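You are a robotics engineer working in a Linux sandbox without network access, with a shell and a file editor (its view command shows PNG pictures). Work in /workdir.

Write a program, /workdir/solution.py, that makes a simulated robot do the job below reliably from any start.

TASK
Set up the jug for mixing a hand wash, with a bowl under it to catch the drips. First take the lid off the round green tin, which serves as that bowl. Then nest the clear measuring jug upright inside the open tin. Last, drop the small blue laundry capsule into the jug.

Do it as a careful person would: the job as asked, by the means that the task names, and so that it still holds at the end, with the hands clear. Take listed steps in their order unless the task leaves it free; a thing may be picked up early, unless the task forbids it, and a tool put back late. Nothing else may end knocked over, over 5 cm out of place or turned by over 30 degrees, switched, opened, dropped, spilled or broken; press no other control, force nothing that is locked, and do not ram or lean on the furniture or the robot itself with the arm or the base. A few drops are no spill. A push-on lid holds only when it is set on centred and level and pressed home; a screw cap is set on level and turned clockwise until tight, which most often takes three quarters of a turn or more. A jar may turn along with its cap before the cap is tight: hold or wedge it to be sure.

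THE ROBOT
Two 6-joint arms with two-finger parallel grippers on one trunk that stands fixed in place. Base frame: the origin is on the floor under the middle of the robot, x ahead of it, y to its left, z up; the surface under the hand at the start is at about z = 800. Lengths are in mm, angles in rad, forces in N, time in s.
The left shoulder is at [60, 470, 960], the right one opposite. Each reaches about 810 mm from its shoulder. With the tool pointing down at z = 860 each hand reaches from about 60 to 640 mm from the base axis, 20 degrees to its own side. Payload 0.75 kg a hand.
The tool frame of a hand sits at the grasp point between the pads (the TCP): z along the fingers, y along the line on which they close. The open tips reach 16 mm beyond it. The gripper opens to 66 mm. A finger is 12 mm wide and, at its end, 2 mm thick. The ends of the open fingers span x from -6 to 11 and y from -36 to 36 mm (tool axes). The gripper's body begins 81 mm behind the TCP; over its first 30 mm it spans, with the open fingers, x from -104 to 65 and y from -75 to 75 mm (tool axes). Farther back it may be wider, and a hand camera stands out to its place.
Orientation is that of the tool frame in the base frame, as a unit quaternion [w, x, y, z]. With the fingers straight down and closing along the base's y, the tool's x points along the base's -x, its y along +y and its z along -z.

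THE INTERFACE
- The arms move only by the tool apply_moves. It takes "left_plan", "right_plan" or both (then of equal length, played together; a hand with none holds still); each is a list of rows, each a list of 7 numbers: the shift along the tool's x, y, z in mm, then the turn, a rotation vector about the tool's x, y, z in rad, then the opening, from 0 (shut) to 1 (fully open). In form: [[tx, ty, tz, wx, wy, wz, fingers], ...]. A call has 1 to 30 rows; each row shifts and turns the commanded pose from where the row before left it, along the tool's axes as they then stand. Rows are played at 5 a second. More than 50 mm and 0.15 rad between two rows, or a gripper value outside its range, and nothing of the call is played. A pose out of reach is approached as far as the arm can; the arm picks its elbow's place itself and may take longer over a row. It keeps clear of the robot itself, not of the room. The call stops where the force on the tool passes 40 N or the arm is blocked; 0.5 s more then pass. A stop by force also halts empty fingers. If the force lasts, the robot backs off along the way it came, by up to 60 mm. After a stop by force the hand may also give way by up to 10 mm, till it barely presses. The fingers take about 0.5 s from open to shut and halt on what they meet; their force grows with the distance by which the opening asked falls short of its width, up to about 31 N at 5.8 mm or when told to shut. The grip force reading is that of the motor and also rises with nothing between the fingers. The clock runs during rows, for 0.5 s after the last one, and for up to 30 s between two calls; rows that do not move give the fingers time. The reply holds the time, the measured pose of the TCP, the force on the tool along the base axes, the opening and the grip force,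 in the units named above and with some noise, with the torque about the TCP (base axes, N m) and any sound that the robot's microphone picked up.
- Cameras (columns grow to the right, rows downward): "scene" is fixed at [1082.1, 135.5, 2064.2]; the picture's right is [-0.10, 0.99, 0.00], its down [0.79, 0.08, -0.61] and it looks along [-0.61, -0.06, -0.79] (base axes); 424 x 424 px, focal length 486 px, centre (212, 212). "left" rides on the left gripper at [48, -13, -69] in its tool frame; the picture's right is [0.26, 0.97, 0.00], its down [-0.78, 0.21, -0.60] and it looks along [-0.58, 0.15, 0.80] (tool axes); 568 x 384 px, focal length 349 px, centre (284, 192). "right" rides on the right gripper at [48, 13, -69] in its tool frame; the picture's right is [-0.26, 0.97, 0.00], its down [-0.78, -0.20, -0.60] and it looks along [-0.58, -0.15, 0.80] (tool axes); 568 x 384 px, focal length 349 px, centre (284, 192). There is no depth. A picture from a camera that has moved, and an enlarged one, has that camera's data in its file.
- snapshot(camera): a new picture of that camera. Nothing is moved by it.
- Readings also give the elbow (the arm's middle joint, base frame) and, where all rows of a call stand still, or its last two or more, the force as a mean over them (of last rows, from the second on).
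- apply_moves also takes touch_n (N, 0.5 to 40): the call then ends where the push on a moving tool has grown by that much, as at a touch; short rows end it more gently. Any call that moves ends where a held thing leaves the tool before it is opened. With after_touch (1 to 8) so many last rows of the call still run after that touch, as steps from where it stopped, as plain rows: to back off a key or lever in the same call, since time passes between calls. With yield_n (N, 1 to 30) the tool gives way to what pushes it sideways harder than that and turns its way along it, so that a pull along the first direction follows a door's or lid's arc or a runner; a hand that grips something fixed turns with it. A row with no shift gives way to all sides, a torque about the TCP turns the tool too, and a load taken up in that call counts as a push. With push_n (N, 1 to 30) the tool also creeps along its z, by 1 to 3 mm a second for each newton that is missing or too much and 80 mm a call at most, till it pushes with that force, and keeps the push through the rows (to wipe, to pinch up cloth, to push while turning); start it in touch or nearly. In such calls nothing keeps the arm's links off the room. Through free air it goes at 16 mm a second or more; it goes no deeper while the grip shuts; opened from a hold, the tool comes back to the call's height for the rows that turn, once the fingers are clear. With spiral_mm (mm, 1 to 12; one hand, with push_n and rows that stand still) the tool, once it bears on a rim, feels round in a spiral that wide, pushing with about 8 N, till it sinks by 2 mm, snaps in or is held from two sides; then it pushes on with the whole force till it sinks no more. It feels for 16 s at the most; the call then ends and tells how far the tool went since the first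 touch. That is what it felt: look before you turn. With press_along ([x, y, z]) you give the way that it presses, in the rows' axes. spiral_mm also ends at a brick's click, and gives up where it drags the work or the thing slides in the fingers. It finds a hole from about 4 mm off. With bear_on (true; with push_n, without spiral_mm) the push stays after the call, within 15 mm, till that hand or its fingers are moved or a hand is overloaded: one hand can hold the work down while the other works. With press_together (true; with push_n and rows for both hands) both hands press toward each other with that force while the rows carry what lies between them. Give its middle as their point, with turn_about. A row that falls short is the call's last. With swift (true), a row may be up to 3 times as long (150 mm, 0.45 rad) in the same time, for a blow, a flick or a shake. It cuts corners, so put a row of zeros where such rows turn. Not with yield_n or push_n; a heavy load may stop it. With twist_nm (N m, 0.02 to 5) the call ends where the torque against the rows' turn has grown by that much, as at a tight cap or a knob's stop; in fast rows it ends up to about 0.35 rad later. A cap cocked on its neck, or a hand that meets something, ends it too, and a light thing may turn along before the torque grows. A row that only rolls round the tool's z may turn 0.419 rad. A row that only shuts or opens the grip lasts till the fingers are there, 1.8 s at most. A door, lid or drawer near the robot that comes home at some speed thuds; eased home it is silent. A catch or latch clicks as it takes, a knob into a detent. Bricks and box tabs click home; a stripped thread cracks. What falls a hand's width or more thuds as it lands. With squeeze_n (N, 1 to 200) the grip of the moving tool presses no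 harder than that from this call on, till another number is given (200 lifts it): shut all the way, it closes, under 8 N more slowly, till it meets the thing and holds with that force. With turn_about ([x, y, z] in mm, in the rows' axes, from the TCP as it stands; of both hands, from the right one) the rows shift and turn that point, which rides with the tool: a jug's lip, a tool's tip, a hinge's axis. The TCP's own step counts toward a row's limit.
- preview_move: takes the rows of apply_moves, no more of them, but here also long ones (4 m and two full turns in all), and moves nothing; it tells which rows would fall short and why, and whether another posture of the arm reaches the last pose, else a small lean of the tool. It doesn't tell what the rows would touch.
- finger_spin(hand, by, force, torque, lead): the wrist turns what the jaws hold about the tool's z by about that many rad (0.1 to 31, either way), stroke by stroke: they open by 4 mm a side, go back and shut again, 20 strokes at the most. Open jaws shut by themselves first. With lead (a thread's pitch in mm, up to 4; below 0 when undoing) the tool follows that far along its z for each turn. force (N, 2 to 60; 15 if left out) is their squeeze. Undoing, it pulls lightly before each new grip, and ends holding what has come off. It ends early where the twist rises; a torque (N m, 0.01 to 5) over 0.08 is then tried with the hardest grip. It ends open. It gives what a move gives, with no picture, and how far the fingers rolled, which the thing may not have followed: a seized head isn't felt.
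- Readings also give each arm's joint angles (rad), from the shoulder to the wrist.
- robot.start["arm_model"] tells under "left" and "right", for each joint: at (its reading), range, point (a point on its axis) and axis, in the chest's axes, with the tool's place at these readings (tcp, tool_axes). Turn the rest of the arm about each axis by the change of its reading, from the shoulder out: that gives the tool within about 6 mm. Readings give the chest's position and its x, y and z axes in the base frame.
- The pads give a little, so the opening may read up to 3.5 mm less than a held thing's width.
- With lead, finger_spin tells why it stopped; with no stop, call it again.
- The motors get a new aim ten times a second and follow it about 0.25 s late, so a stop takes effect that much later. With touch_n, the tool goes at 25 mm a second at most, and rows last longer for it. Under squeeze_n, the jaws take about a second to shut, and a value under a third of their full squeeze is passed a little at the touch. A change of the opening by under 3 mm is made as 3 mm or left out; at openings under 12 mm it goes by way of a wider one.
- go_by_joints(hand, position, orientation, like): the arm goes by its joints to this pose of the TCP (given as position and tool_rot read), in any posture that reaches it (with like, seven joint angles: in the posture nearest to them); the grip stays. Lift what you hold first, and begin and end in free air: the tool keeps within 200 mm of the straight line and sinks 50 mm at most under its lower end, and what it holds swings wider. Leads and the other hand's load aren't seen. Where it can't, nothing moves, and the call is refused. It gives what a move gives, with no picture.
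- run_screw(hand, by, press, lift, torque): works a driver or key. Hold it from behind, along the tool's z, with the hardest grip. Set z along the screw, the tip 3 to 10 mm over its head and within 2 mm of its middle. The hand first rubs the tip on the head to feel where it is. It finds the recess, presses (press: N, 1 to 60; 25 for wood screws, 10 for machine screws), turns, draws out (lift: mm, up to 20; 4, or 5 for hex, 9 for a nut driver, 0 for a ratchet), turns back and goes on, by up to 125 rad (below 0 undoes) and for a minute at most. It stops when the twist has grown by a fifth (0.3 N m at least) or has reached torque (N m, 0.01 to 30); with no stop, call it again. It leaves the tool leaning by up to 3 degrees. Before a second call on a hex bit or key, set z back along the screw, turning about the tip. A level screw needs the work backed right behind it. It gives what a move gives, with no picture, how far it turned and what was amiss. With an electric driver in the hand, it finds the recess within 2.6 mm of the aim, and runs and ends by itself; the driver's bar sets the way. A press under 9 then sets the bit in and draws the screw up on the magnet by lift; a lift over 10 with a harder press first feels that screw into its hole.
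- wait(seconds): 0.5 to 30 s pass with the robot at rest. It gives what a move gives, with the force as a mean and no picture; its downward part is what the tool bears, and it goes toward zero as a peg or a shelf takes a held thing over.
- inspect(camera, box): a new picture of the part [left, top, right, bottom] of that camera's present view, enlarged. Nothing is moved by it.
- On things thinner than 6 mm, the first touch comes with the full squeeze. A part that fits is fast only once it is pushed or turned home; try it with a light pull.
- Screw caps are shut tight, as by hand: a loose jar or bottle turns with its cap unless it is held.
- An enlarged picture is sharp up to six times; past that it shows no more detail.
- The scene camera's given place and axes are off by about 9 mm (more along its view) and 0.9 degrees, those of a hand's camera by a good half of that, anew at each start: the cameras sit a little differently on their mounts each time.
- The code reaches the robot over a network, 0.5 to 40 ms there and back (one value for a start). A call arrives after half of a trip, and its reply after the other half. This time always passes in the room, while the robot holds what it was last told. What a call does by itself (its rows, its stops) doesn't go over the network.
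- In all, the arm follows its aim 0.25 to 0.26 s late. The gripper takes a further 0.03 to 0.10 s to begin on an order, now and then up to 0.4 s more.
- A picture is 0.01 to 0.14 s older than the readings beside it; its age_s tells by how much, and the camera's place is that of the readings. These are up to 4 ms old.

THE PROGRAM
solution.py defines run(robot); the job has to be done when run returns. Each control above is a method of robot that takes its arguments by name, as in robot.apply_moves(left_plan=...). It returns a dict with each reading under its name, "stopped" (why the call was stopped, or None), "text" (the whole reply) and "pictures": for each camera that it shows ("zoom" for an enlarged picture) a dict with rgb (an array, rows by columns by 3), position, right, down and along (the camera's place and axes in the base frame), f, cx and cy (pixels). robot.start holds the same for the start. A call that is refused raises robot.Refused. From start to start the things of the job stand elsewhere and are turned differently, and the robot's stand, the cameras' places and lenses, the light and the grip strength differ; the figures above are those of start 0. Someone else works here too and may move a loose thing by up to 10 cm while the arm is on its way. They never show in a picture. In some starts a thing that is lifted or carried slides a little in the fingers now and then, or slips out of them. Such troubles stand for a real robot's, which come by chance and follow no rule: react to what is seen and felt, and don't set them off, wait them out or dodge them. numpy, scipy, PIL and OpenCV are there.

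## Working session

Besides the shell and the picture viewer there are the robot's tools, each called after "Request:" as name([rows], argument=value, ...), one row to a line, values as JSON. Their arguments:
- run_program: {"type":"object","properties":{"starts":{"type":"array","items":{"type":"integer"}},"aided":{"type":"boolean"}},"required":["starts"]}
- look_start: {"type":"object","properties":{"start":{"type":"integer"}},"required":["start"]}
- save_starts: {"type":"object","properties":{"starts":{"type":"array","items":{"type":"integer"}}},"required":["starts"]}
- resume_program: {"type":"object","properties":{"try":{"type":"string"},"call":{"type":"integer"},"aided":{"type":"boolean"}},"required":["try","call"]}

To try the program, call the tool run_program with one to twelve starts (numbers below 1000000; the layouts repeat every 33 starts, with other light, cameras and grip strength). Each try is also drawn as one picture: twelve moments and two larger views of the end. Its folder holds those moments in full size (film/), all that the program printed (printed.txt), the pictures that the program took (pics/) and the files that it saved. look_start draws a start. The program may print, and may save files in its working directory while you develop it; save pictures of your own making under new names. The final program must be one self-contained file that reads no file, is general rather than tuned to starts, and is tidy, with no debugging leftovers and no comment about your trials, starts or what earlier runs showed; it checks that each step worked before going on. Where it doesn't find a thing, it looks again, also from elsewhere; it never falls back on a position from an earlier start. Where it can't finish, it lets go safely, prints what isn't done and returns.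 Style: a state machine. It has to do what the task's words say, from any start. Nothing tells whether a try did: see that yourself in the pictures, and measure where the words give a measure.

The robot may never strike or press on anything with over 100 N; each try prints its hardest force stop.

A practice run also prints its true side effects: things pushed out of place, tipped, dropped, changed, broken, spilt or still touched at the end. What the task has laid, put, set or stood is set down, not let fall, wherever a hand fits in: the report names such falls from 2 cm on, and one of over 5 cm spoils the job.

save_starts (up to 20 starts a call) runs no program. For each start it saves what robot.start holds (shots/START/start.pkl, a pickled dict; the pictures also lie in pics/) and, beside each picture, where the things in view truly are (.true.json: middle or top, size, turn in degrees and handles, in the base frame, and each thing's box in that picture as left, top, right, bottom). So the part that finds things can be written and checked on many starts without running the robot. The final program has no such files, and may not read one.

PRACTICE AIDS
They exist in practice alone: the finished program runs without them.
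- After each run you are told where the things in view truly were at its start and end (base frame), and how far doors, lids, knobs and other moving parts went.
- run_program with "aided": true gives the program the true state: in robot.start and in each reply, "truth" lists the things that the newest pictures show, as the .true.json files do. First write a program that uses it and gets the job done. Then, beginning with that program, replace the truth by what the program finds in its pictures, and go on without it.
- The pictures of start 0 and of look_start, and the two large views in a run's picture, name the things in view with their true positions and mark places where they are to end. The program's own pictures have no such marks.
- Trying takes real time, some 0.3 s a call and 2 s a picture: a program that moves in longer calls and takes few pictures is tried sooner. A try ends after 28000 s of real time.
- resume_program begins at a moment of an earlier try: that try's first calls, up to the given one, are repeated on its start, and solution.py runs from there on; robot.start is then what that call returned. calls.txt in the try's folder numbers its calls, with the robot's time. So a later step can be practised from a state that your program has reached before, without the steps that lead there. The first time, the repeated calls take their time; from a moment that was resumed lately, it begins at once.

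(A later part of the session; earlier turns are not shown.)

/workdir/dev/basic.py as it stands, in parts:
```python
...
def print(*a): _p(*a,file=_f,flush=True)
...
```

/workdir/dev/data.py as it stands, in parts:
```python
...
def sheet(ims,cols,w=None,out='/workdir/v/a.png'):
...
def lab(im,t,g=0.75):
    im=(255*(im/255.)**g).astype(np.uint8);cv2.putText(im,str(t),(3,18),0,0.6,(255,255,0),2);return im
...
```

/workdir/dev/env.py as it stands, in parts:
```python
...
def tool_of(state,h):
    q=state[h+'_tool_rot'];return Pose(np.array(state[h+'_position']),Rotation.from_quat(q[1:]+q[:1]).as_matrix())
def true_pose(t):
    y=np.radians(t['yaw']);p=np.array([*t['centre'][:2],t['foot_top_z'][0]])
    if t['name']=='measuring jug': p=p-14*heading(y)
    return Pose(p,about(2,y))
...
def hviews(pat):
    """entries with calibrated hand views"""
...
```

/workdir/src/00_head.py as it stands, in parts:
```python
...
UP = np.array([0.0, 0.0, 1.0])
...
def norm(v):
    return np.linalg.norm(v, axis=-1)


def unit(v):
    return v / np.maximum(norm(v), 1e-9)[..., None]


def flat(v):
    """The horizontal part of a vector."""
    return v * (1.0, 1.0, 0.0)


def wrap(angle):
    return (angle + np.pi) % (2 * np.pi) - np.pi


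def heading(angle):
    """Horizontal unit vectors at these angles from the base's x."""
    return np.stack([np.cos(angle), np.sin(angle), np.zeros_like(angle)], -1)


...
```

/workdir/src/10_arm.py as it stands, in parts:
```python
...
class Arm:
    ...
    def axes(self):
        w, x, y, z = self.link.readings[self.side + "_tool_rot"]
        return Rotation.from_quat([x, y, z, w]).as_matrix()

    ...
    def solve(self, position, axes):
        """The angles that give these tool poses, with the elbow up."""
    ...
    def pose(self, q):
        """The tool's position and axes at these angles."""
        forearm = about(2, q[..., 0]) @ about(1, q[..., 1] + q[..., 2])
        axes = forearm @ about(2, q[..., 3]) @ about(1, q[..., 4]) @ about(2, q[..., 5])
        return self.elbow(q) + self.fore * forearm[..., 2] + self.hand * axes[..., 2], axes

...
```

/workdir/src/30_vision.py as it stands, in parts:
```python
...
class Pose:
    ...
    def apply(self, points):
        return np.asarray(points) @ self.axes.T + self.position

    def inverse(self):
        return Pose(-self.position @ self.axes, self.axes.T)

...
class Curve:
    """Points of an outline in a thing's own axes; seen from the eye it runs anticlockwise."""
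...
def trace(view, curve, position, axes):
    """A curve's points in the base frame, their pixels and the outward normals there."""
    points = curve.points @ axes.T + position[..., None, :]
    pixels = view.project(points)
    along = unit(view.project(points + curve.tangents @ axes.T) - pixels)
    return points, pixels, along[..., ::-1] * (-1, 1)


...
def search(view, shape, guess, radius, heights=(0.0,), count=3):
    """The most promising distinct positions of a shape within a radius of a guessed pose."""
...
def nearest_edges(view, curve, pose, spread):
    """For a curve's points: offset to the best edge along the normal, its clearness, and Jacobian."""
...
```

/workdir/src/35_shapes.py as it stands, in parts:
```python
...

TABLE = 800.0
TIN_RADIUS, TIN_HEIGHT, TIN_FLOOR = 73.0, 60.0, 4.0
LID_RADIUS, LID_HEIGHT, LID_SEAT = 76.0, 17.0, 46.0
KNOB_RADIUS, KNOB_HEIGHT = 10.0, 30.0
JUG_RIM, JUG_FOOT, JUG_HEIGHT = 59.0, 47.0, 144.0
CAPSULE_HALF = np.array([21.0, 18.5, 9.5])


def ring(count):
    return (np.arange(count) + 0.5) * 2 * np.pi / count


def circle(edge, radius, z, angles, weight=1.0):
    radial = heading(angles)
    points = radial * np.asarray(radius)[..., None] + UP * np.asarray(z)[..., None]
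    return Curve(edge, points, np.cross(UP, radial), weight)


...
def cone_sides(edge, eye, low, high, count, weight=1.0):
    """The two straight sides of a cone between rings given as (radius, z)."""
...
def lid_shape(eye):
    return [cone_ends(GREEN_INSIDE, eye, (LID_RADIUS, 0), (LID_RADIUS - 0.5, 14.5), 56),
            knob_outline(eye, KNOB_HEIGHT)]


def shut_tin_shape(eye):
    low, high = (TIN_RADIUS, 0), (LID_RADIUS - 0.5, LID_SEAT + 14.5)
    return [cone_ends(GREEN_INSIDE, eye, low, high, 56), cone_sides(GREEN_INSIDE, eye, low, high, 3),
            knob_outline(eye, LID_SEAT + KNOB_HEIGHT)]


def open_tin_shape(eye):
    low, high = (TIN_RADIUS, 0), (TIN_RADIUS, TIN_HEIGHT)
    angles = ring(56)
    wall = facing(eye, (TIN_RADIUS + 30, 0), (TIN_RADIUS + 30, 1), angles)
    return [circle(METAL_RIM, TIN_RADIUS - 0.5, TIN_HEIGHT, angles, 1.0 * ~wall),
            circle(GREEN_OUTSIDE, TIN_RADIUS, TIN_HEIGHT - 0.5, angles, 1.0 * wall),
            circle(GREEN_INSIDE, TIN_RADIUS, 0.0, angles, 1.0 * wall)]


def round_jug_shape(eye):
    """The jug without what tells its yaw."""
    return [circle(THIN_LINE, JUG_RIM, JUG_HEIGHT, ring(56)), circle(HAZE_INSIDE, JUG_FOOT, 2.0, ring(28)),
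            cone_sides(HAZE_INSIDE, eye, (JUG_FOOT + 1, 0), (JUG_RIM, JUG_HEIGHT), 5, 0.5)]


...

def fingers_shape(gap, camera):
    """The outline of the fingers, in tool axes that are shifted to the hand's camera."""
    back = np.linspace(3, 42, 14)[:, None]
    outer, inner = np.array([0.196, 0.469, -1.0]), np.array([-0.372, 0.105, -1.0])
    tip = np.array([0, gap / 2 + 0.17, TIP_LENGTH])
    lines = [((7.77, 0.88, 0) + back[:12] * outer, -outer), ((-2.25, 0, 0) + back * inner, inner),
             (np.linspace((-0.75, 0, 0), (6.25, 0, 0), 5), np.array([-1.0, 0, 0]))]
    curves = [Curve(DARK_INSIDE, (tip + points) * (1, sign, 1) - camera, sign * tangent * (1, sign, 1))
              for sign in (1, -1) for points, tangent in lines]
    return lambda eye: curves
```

View /workdir/v/a.png

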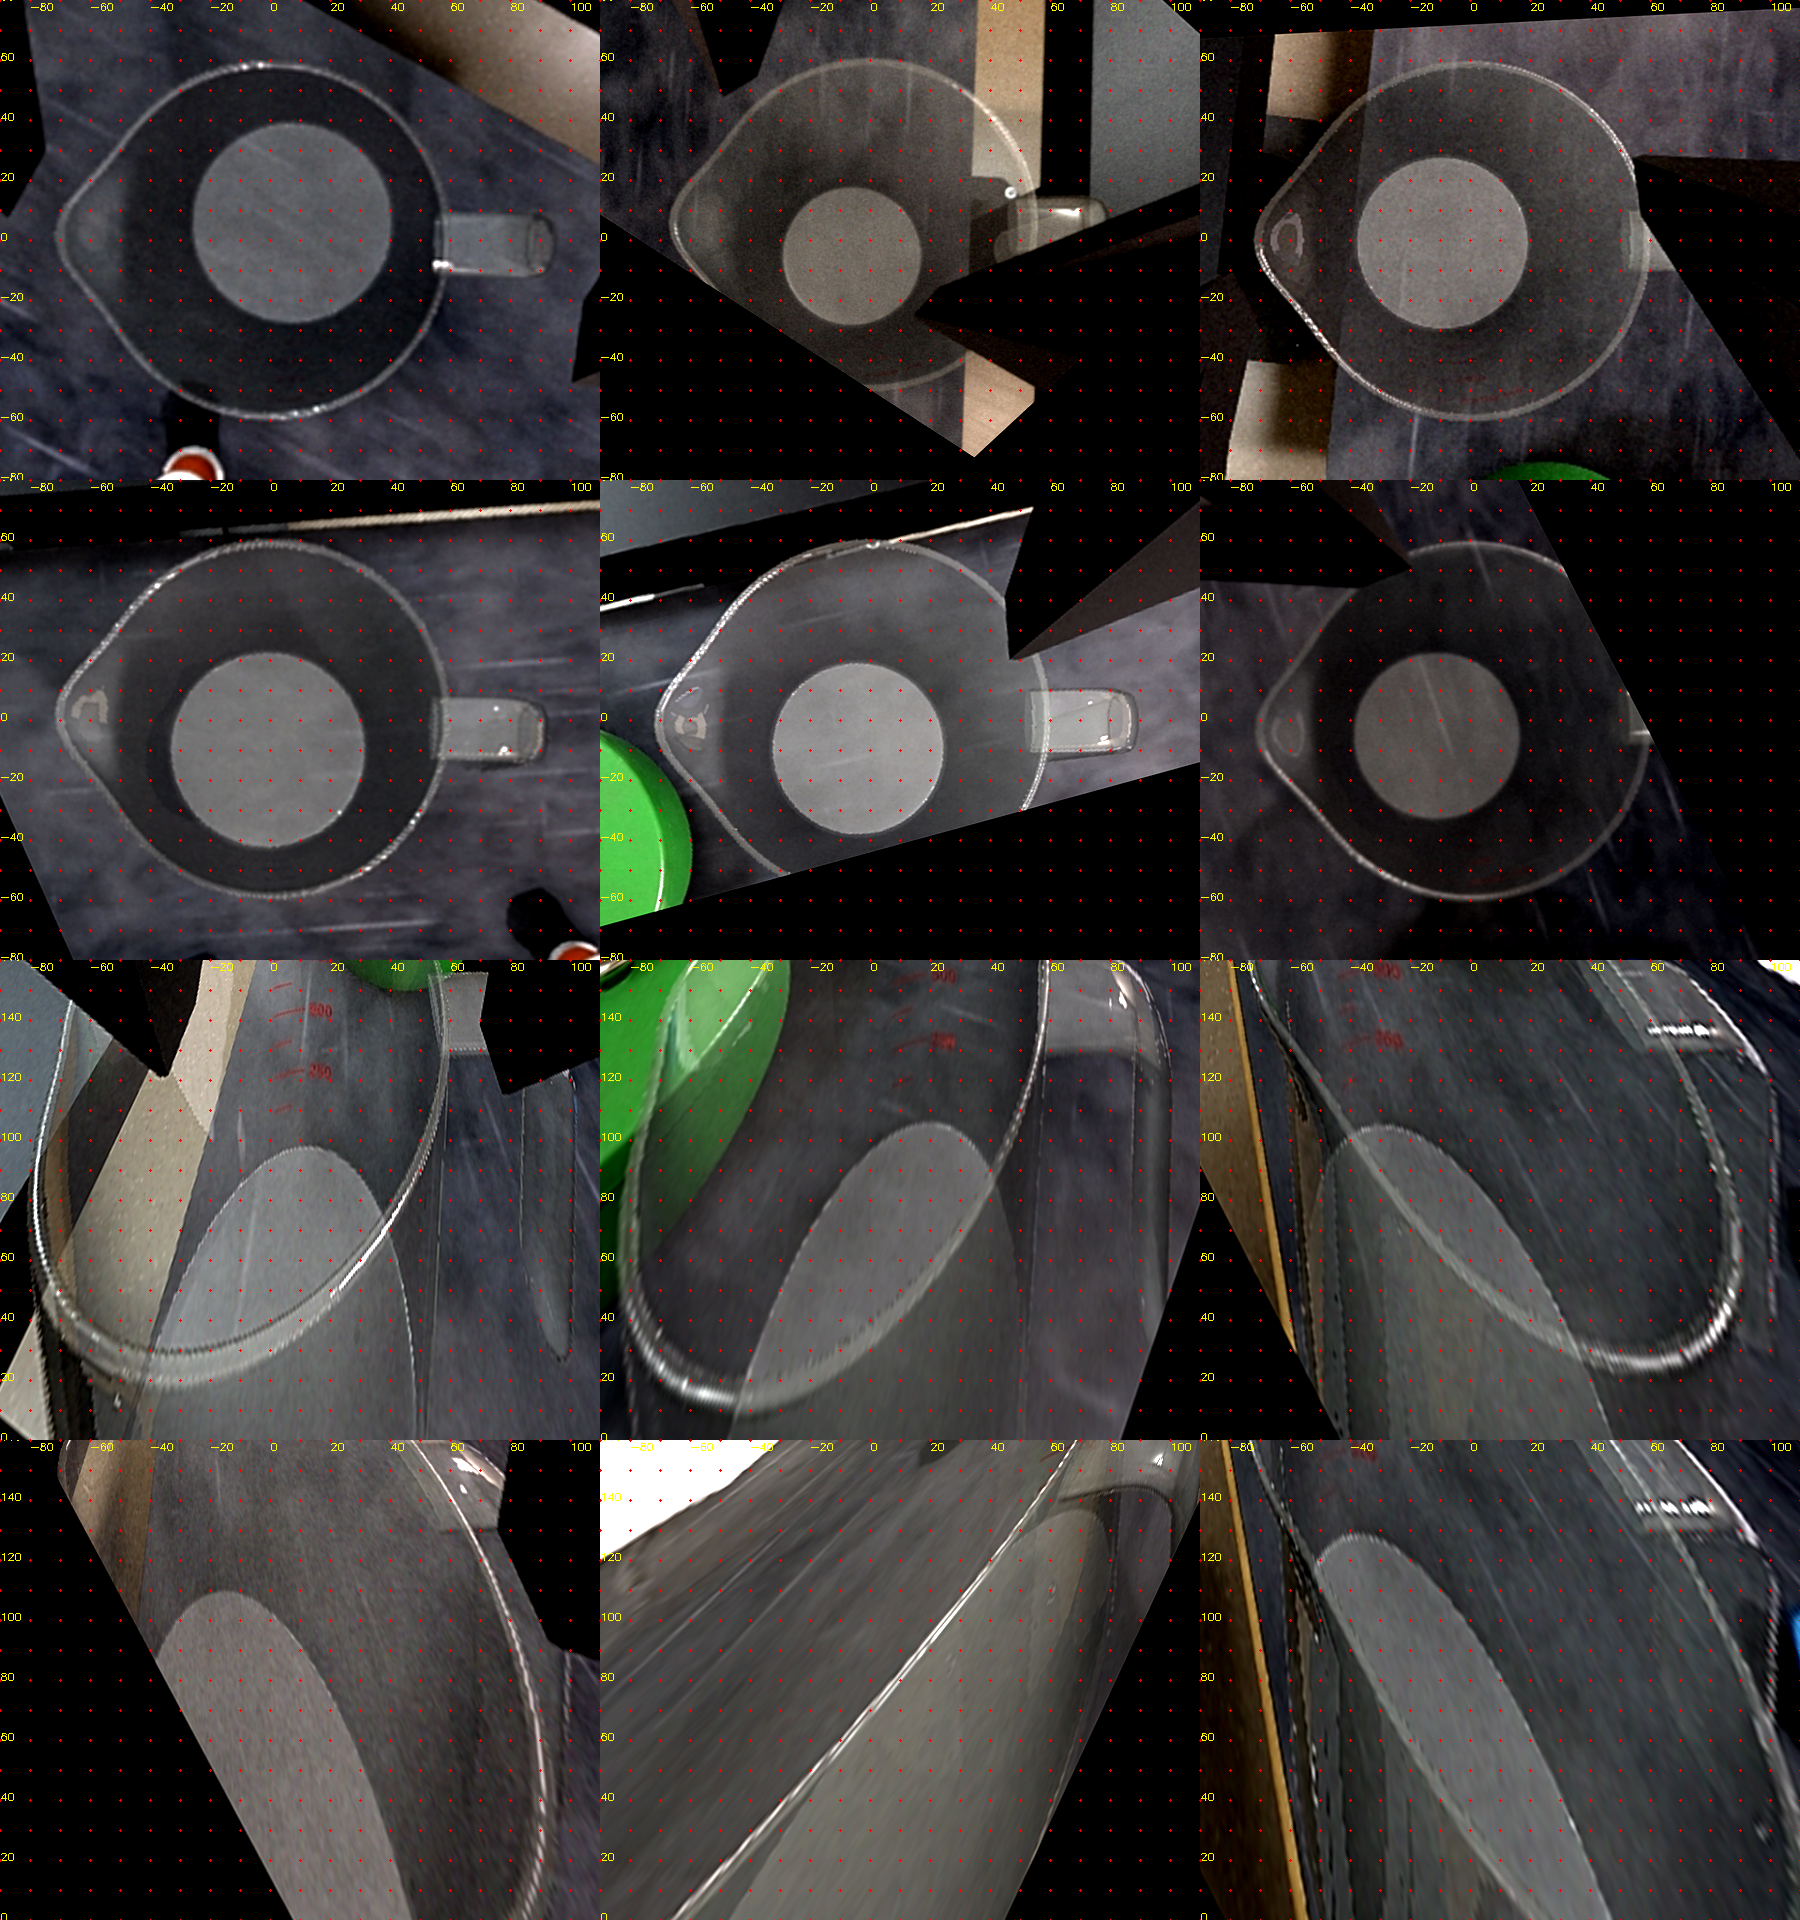

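```bash
cd /workdir && python3 - <<'E'
import re
s=open('src/35_shapes.py').read()
a=s.index('def round_jug_shape');b=s.index('def fingers_shape')
s=s[:a]+'''def jug_rim(angles):
    spout = JUG_SPOUT * np.exp(-(wrap(angles - np.pi) / SPOUT_WIDTH) ** 2)
    return heading(angles) * (JUG_RIM + spout)[:, None] + UP * (JUG_HEIGHT + SPOUT_DIP * spout)[:, None]


def jug_body(eye):
    return [circle(HAZE_INSIDE, JUG_FOOT, 2.0, ring(28)),
            cone_sides(HAZE_INSIDE, eye, (JUG_FOOT + JS0, 0), (JUG_RIM + JS1, JUG_HEIGHT), 5, 0.5)]


def round_jug_shape(eye):
    """The jug without what tells its yaw."""
    return [circle(THIN_LINE, JUG_RIM, JUG_HEIGHT, ring(56))] + jug_body(eye)


def jug_shape(eye):
    rim = jug_rim(ring(64))
    side = np.repeat([1.0, -1.0], 4)
    beyond = side * eye[..., 1:2] > HANDLE_WIDTH / 2
    handle = np.stack(np.broadcast_arrays(np.tile([64, 71, 78, 85], 2), side * HANDLE_WIDTH / 2,
                                          np.where(beyond, HZ0, HZ1)), -1)
    return [Curve(THIN_LINE, rim, unit(jug_rim(ring(64) + 0.01) - rim)),
            Curve(HAZE_INSIDE, handle, side[:, None] * (-1.0, 0, 0))] + jug_body(eye)


def capsule_shape(eye):
    """The outline of a box with rounded edges."""
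    slide = np.tile([-0.8, -0.4, 0, 0.4, 0.8, 1, 1, 1], 4)[:, None]
    face = np.repeat(np.arange(4), 8) * np.pi / 2
    outward = heading(face + np.tile([0, 0, 0, 0, 0, 1, 2, 3], 4) * np.pi / 8)
    core = CAPSULE_HALF - CAPSULE_ROUNDING
    waist = (heading(face) + slide * heading(face + np.pi / 2)) * core + UP * CAPSULE_HALF[2]
    tangents = np.cross(UP, outward)
    normals = unit(np.cross(tangents, eye[..., None, :] - waist - CAPSULE_ROUNDING * outward))
    points = waist + CAPSULE_ROUNDING * normals + UP * core * np.sign(normals)
    return [Curve(BLUE_INSIDE, points, tangents)]


'''+s[b:]
s=s.replace('''CAPSULE_HALF = np.array([21.0, 18.5, 9.5])''','''JUG_SPOUT, SPOUT_WIDTH, SPOUT_DIP, HANDLE_WIDTH, HZ0, HZ1, JS0, JS1 = 12.0, 0.35, 0.0, 22.0, 130.0, 139.0, 0.0, 0.0
CAPSULE_HALF, CAPSULE_ROUNDING = np.array([21.0, 18.5, 9.5]), 7.0
LID_EDGE, LID_IN, RIM_R, RIM_G, FLOOR_R = 14.5, 0.5, 72.5, 59.5, 71.0''')
s=s.replace("(LID_RADIUS - 0.5, 14.5)","(LID_RADIUS - LID_IN, LID_EDGE)").replace("(LID_RADIUS - 0.5, LID_SEAT + 14.5)","(LID_RADIUS - LID_IN, LID_SEAT + LID_EDGE)")
s=s.replace('''    low, high = (TIN_RADIUS, 0), (TIN_RADIUS, TIN_HEIGHT)
''','').replace("METAL_RIM, TIN_RADIUS - 0.5","METAL_RIM, RIM_R").replace("TIN_RADIUS, TIN_HEIGHT - 0.5","TIN_RADIUS, RIM_G").replace("0.0, angles, 1.0 * wall)]","0.0, angles, 1.0 * wall),\n            circle(THIN_LINE, FLOOR_R, TIN_FLOOR, angles, 0.5 * through_mouth(eye, FLOOR_R * heading(angles) + TIN_FLOOR * UP))]")
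s=s.replace('''def open_tin_shape''','''def through_mouth(eye, points):
    """Whether points inside the tin are seen through its mouth."""
    rays = eye[..., None, :] - points
    return norm(flat(points + rays * (TIN_HEIGHT - points[..., 2:]) / rays[..., 2:])) < TIN_RADIUS - 3


def open_tin_shape''')
open('src/35_shapes.py','w').write(s)
E
cat > dev/calib.py <<'E'
import env
from env import *
from scipy.optimize import least_squares
G=vars(env)
def getp(n): return G['CAPSULE_HALF'][int(n[-1])] if n.startswith('CH') else G[n]
def setp(n,x):
    if n.startswith('CH'): G['CAPSULE_HALF'][int(n[-1])]=x
    else: G[n]=x
def calib(D,names,S,rounds=4,zs=4.):
    """D: (view, shape, true pose, tcp). The hand's error is a turn about the tcp plus a small shift."""
    P=[]
    for v,sh,T,tcp in D:
        F=[fit(v,sh,c,S,prior=T,spreads=(10,8,6,6,4,4,2.5,2.5,1.5,1.5)) for c in search(v,sh,T,40,(-8,0,8))];v.maps={};P.append(max(F,key=lambda f:f.support))
    g0=np.array([getp(n) for n in names])
    for it in range(rounds):
        g=np.array([getp(n) for n in names]);A=np.eye(len(g))/9;b=(g0-g)/9;R=[]
        for (v,sh,T,tcp),f in zip(D,P):
            if f.support<0.55: continue
            p=f.pose;eye=p.inverse().apply(v.pose.position);cs=sh(eye)
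            off,fo,J,se,_=map(np.concatenate,zip(*(nearest_edges(v,c,p,4) for c in cs)))
            px,nn=[np.concatenate(x) for x in zip(*(trace(v,c,p.position,p.axes)[1:] for c in cs))];K=[]
            for n,x in zip(names,g):
                setp(n,x+1e-3);K.append(np.clip(((np.concatenate([trace(v,c,p.position,p.axes)[1] for c in sh(eye)])-px)*nn).sum(1)/1e-3,-200,200));setp(n,x)
            K=np.array(K).T;w=se*fo/(1+(off/1.5)**2)
            # where the tcp truly is, by this fit
            d=p.axes@T.axes.T@(tcp-T.position);e=tcp-(p.position+d);Jt=np.hstack([np.eye(3),np.cross(np.eye(3),d).T]);R.append(e)
            H=(J.T*w)@J+Jt.T@Jt/zs**2+np.diag([0,0,0,1,1,1])/.06**2;gj=(J.T*w)@off+Jt.T@e/zs**2;C=(K.T*w)@J
            A+=(K.T*w)@K-C@np.linalg.solve(H,C.T);b+=(K.T*w)@off-C@np.linalg.solve(H,gj)
        g=g+np.linalg.solve(A,b)
        for n,x in zip(names,g): setp(n,x)
        print(' '.join(f'{n}={x:.2f}' for n,x in zip(names,g)),'| support',np.percentile([f.support*100 for f in P],[0,10,50,90]),'tcp err',np.mean(R,0),np.std(R,0))
        P=[fit(v,sh,f.pose,S,prior=T,spreads=(10,8,6,4,2.5,1.5)) for (v,sh,T,tcp),f in zip(D,P)]
    return P
if __name__=='__main__':
    k=sys.argv[1]
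    E=[e for e in hviews('009_*') if e['cam']!='scene' and e['tag'] in {'jug':['measuring jug'],'cap':['laundry capsule'],'tin':['mending tin','lid']}[k]]
    sh=lambda e:{'measuring jug':jug_shape,'laundry capsule':capsule_shape,'lid':lid_shape,'mending tin':shut_tin_shape if e['shut'] else open_tin_shape}[e['tag']]
    D=[(e['view'],sh(e),true_pose(e['truth'][e['tag']]),tool_of(e['state'],e['cam']).position) for e in E]
    if k=='jug': setp('JUG_FOOT',48.5)
    calib(D,{'jug':'JUG_RIM JUG_FOOT JUG_SPOUT SPOUT_WIDTH SPOUT_DIP HANDLE_WIDTH HZ0 HZ1 JS0 JS1','cap':'CH0 CH1 CH2 CAPSULE_ROUNDING','tin':'LID_RADIUS LID_EDGE LID_IN KNOB_RADIUS KNOB_HEIGHT TIN_RADIUS RIM_R RIM_G FLOOR_R TIN_FLOOR'}[k].split(),[20,20,8,.06,.06,.1],5)
E
python3 dev/calib.py jug & python3 dev/calib.py cap > /tmp/c.txt; wait; cat /tmp/c.txt; python3 dev/calib.py tin
```

```text
JUG_RIM=58.85 JUG_FOOT=48.95 JUG_SPOUT=11.65 SPOUT_WIDTH=0.32 SPOUT_DIP=-0.02 HANDLE_WIDTH=20.77 HZ0=130.42 HZ1=137.74 JS0=-1.72 JS1=-0.15 | support [50.4 72.2 85.1 90.4] tcp err [0.1 2.1 0.6] [4.1 4.2 2.8]
JUG_RIM=58.84 JUG_FOOT=49.02 JUG_SPOUT=11.61 SPOUT_WIDTH=0.31 SPOUT_DIP=-0.02 HANDLE_WIDTH=20.46 HZ0=132.09 HZ1=136.45 JS0=-3.08 JS1=-0.10 | support [53.  75.1 88.  95.8] tcp err [-0.1  2.2 -0. ] [3.8 4.  2.4]
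JUG_RIM=58.81 JUG_FOOT=49.03 JUG_SPOUT=11.58 SPOUT_WIDTH=0.31 SPOUT_DIP=-0.01 HANDLE_WIDTH=20.33 HZ0=132.27 HZ1=135.95 JS0=-3.77 JS1=-0.22 | support [52.9 76.6 88.6 96. ] tcp err [-0.2  2.3 -0.1] [3.8 4.  2.4]
JUG_RIM=58.81 JUG_FOOT=49.04 JUG_SPOUT=11.61 SPOUT_WIDTH=0.31 SPOUT_DIP=-0.01 HANDLE_WIDTH=20.32 HZ0=132.41 HZ1=135.72 JS0=-4.45 JS1=-0.19 | support [52.6 77.6 88.7 95.8] tcp err [-0.3  2.3 -0.2] [3.7 3.9 2.4]
JUG_RIM=58.81 JUG_FOOT=49.04 JUG_SPOUT=11.58 SPOUT_WIDTH=0.31 SPOUT_DIP=-0.01 HANDLE_WIDTH=20.32 HZ0=132.49 HZ1=135.64 JS0=-5.00 JS1=-0.23 | support [52.6 77.9 88.9 95.7] tcp err [-0.3  2.3 -0.3] [3.7 3.9 2.4]
CH0=21.36 CH1=18.75 CH2=10.21 CAPSULE_ROUNDING=8.35 | support [86.4 87.5 91.7 93.3] tcp err [ 0.6 -0.5 -1.4] [3.5 6.8 4. ]
CH0=21.41 CH1=18.82 CH2=10.23 CAPSULE_ROUNDING=8.56 | support [86.  89.2 92.8 93.9] tcp err [0.7 0.3 0.2] [3.2 6.7 4.1]
CH0=21.41 CH1=18.83 CH2=10.24 CAPSULE_ROUNDING=8.59 | support [85.1 89.4 92.8 93.9] tcp err [0.8 0.1 0.3] [3.1 6.4 4.1]
CH0=21.39 CH1=18.81 CH2=10.24 CAPSULE_ROUNDING=8.54 | support [85.3 89.4 92.8 93.9] tcp err [1.  0.3 0.2] [2.9 6.2 4. ]
CH0=21.42 CH1=18.84 CH2=10.18 CAPSULE_ROUNDING=8.57 | support [83.5 89.4 92.8 93.9] tcp err [0.8 0.3 0.3] [3.  6.3 4.1]
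LID_RADIUS=75.73 LID_EDGE=12.76 LID_IN=0.38 KNOB_RADIUS=10.09 KNOB_HEIGHT=29.71 TIN_RADIUS=73.37 RIM_R=73.22 RIM_G=58.40 FLOOR_R=71.98 TIN_FLOOR=4.15 | support [74.6 77.8 88.9 93.8] tcp err [-0.5  0.4  0.3] [3.9 4.8 3. ]
LID_RADIUS=75.75 LID_EDGE=12.53 LID_IN=0.36 KNOB_RADIUS=10.10 KNOB_HEIGHT=29.77 TIN_RADIUS=73.43 RIM_R=73.26 RIM_G=58.41 FLOOR_R=72.04 TIN_FLOOR=4.22 | support [75.4 78.5 89.7 94.3] tcp err [-0.3  0.3  0.2] [4.  4.8 3.3]
LID_RADIUS=75.76 LID_EDGE=12.42 LID_IN=0.34 KNOB_RADIUS=10.11 KNOB_HEIGHT=29.73 TIN_RADIUS=73.42 RIM_R=73.27 RIM_G=58.34 FLOOR_R=72.05 TIN_FLOOR=4.18 | support [75.  78.5 90.  94.5] tcp err [-0.3  0.3  0.3] [4.  4.8 3.4]
LID_RADIUS=75.74 LID_EDGE=12.37 LID_IN=0.32 KNOB_RADIUS=10.11 KNOB_HEIGHT=29.67 TIN_RADIUS=73.43 RIM_R=73.29 RIM_G=58.41 FLOOR_R=72.09 TIN_FLOOR=4.12 | support [75.3 78.5 90.  94.6] tcp err [-0.3  0.3  0.3] [4.  4.8 3.4]
LID_RADIUS=75.71 LID_EDGE=12.43 LID_IN=0.29 KNOB_RADIUS=10.11 KNOB_HEIGHT=29.70 TIN_RADIUS=73.42 RIM_R=73.27 RIM_G=58.34 FLOOR_R=72.07 TIN_FLOOR=4.16 | support [75.2 78.5 90.1 94.6] tcp err [-0.3  0.3  0.3] [4.  4.8 3.4]
```

```bash
cd /workdir && python3 - <<'E'
s=open('src/35_shapes.py').read()
a=s.index('TABLE = 800');b=s.index('def ring')
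s=s[:a]+'''TABLE = 800.0
TIN_RADIUS, TIN_HEIGHT, TIN_FLOOR = 73.3, 60.0, 4.0
LID_RADIUS, LID_EDGE, LID_HEIGHT, LID_SEAT = 75.6, 12.5, 17.0, 46.0
KNOB_RADIUS, KNOB_HEIGHT = 10.1, 29.7
JUG_RIM, JUG_FOOT, JUG_HEIGHT = 58.8, 49.0, 144.0
SPOUT_LENGTH, SPOUT_ANGLE = 11.6, 0.31
HANDLE_WIDTH, HANDLE_HEIGHT, HANDLE_REACH = 20.4, 134.0, 100.0
CAPSULE_HALF, CAPSULE_ROUNDING = np.array([21.4, 18.8, 10.2]), 8.5


'''+s[b:]
s=s.replace("LID_RADIUS - LID_IN","LID_RADIUS").replace("METAL_RIM, RIM_R","METAL_RIM, TIN_RADIUS").replace("RIM_G","TIN_HEIGHT - 1.6")
s=s.replace("circle(THIN_LINE, FLOOR_R, TIN_FLOOR, angles, 0.5 * through_mouth(eye, FLOOR_R * heading(angles) + TIN_FLOOR * UP))]","replace(floor, weight=0.5 * through_mouth(eye, floor.points))]")
s=s.replace("    return [circle(METAL_RIM","    floor = circle(THIN_LINE, TIN_RADIUS - 1.2, TIN_FLOOR, angles)\n    return [circle(METAL_RIM")
s=s.replace('''    spout = JUG_SPOUT * np.exp(-(wrap(angles - np.pi) / SPOUT_WIDTH) ** 2)
    return heading(angles) * (JUG_RIM + spout)[:, None] + UP * (JUG_HEIGHT + SPOUT_DIP * spout)[:, None]''','''    spout = SPOUT_LENGTH * np.exp(-(wrap(angles - np.pi) / SPOUT_ANGLE) ** 2)
    return heading(angles) * (JUG_RIM + spout)[:, None] + UP * JUG_HEIGHT''')
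s=s.replace("JUG_FOOT + JS0","JUG_FOOT").replace("JUG_RIM + JS1","JUG_RIM")
s=s.replace('''    beyond = side * eye[..., 1:2] > HANDLE_WIDTH / 2
    handle = np.stack(np.broadcast_arrays(np.tile([64, 71, 78, 85], 2), side * HANDLE_WIDTH / 2,
                                          np.where(beyond, HZ0, HZ1)), -1)
''','''    handle = np.c_[np.tile([64, 71, 78, 85], 2), side * HANDLE_WIDTH / 2, np.full(8, HANDLE_HEIGHT)]
''')
open('src/35_shapes.py','w').write(s)
E
cat > dev/x.py <<'E'
from env import *
ims=[]
for s in range(0,33):
    p=pickle.load(open(f'shots/{s}/start.pkl','rb'))['pictures']['scene'];ims.append(lab(p['rgb'],s))
sheet(ims[:20],5,400)
E
python3 dev/x.py
```

```text
(no output)
```

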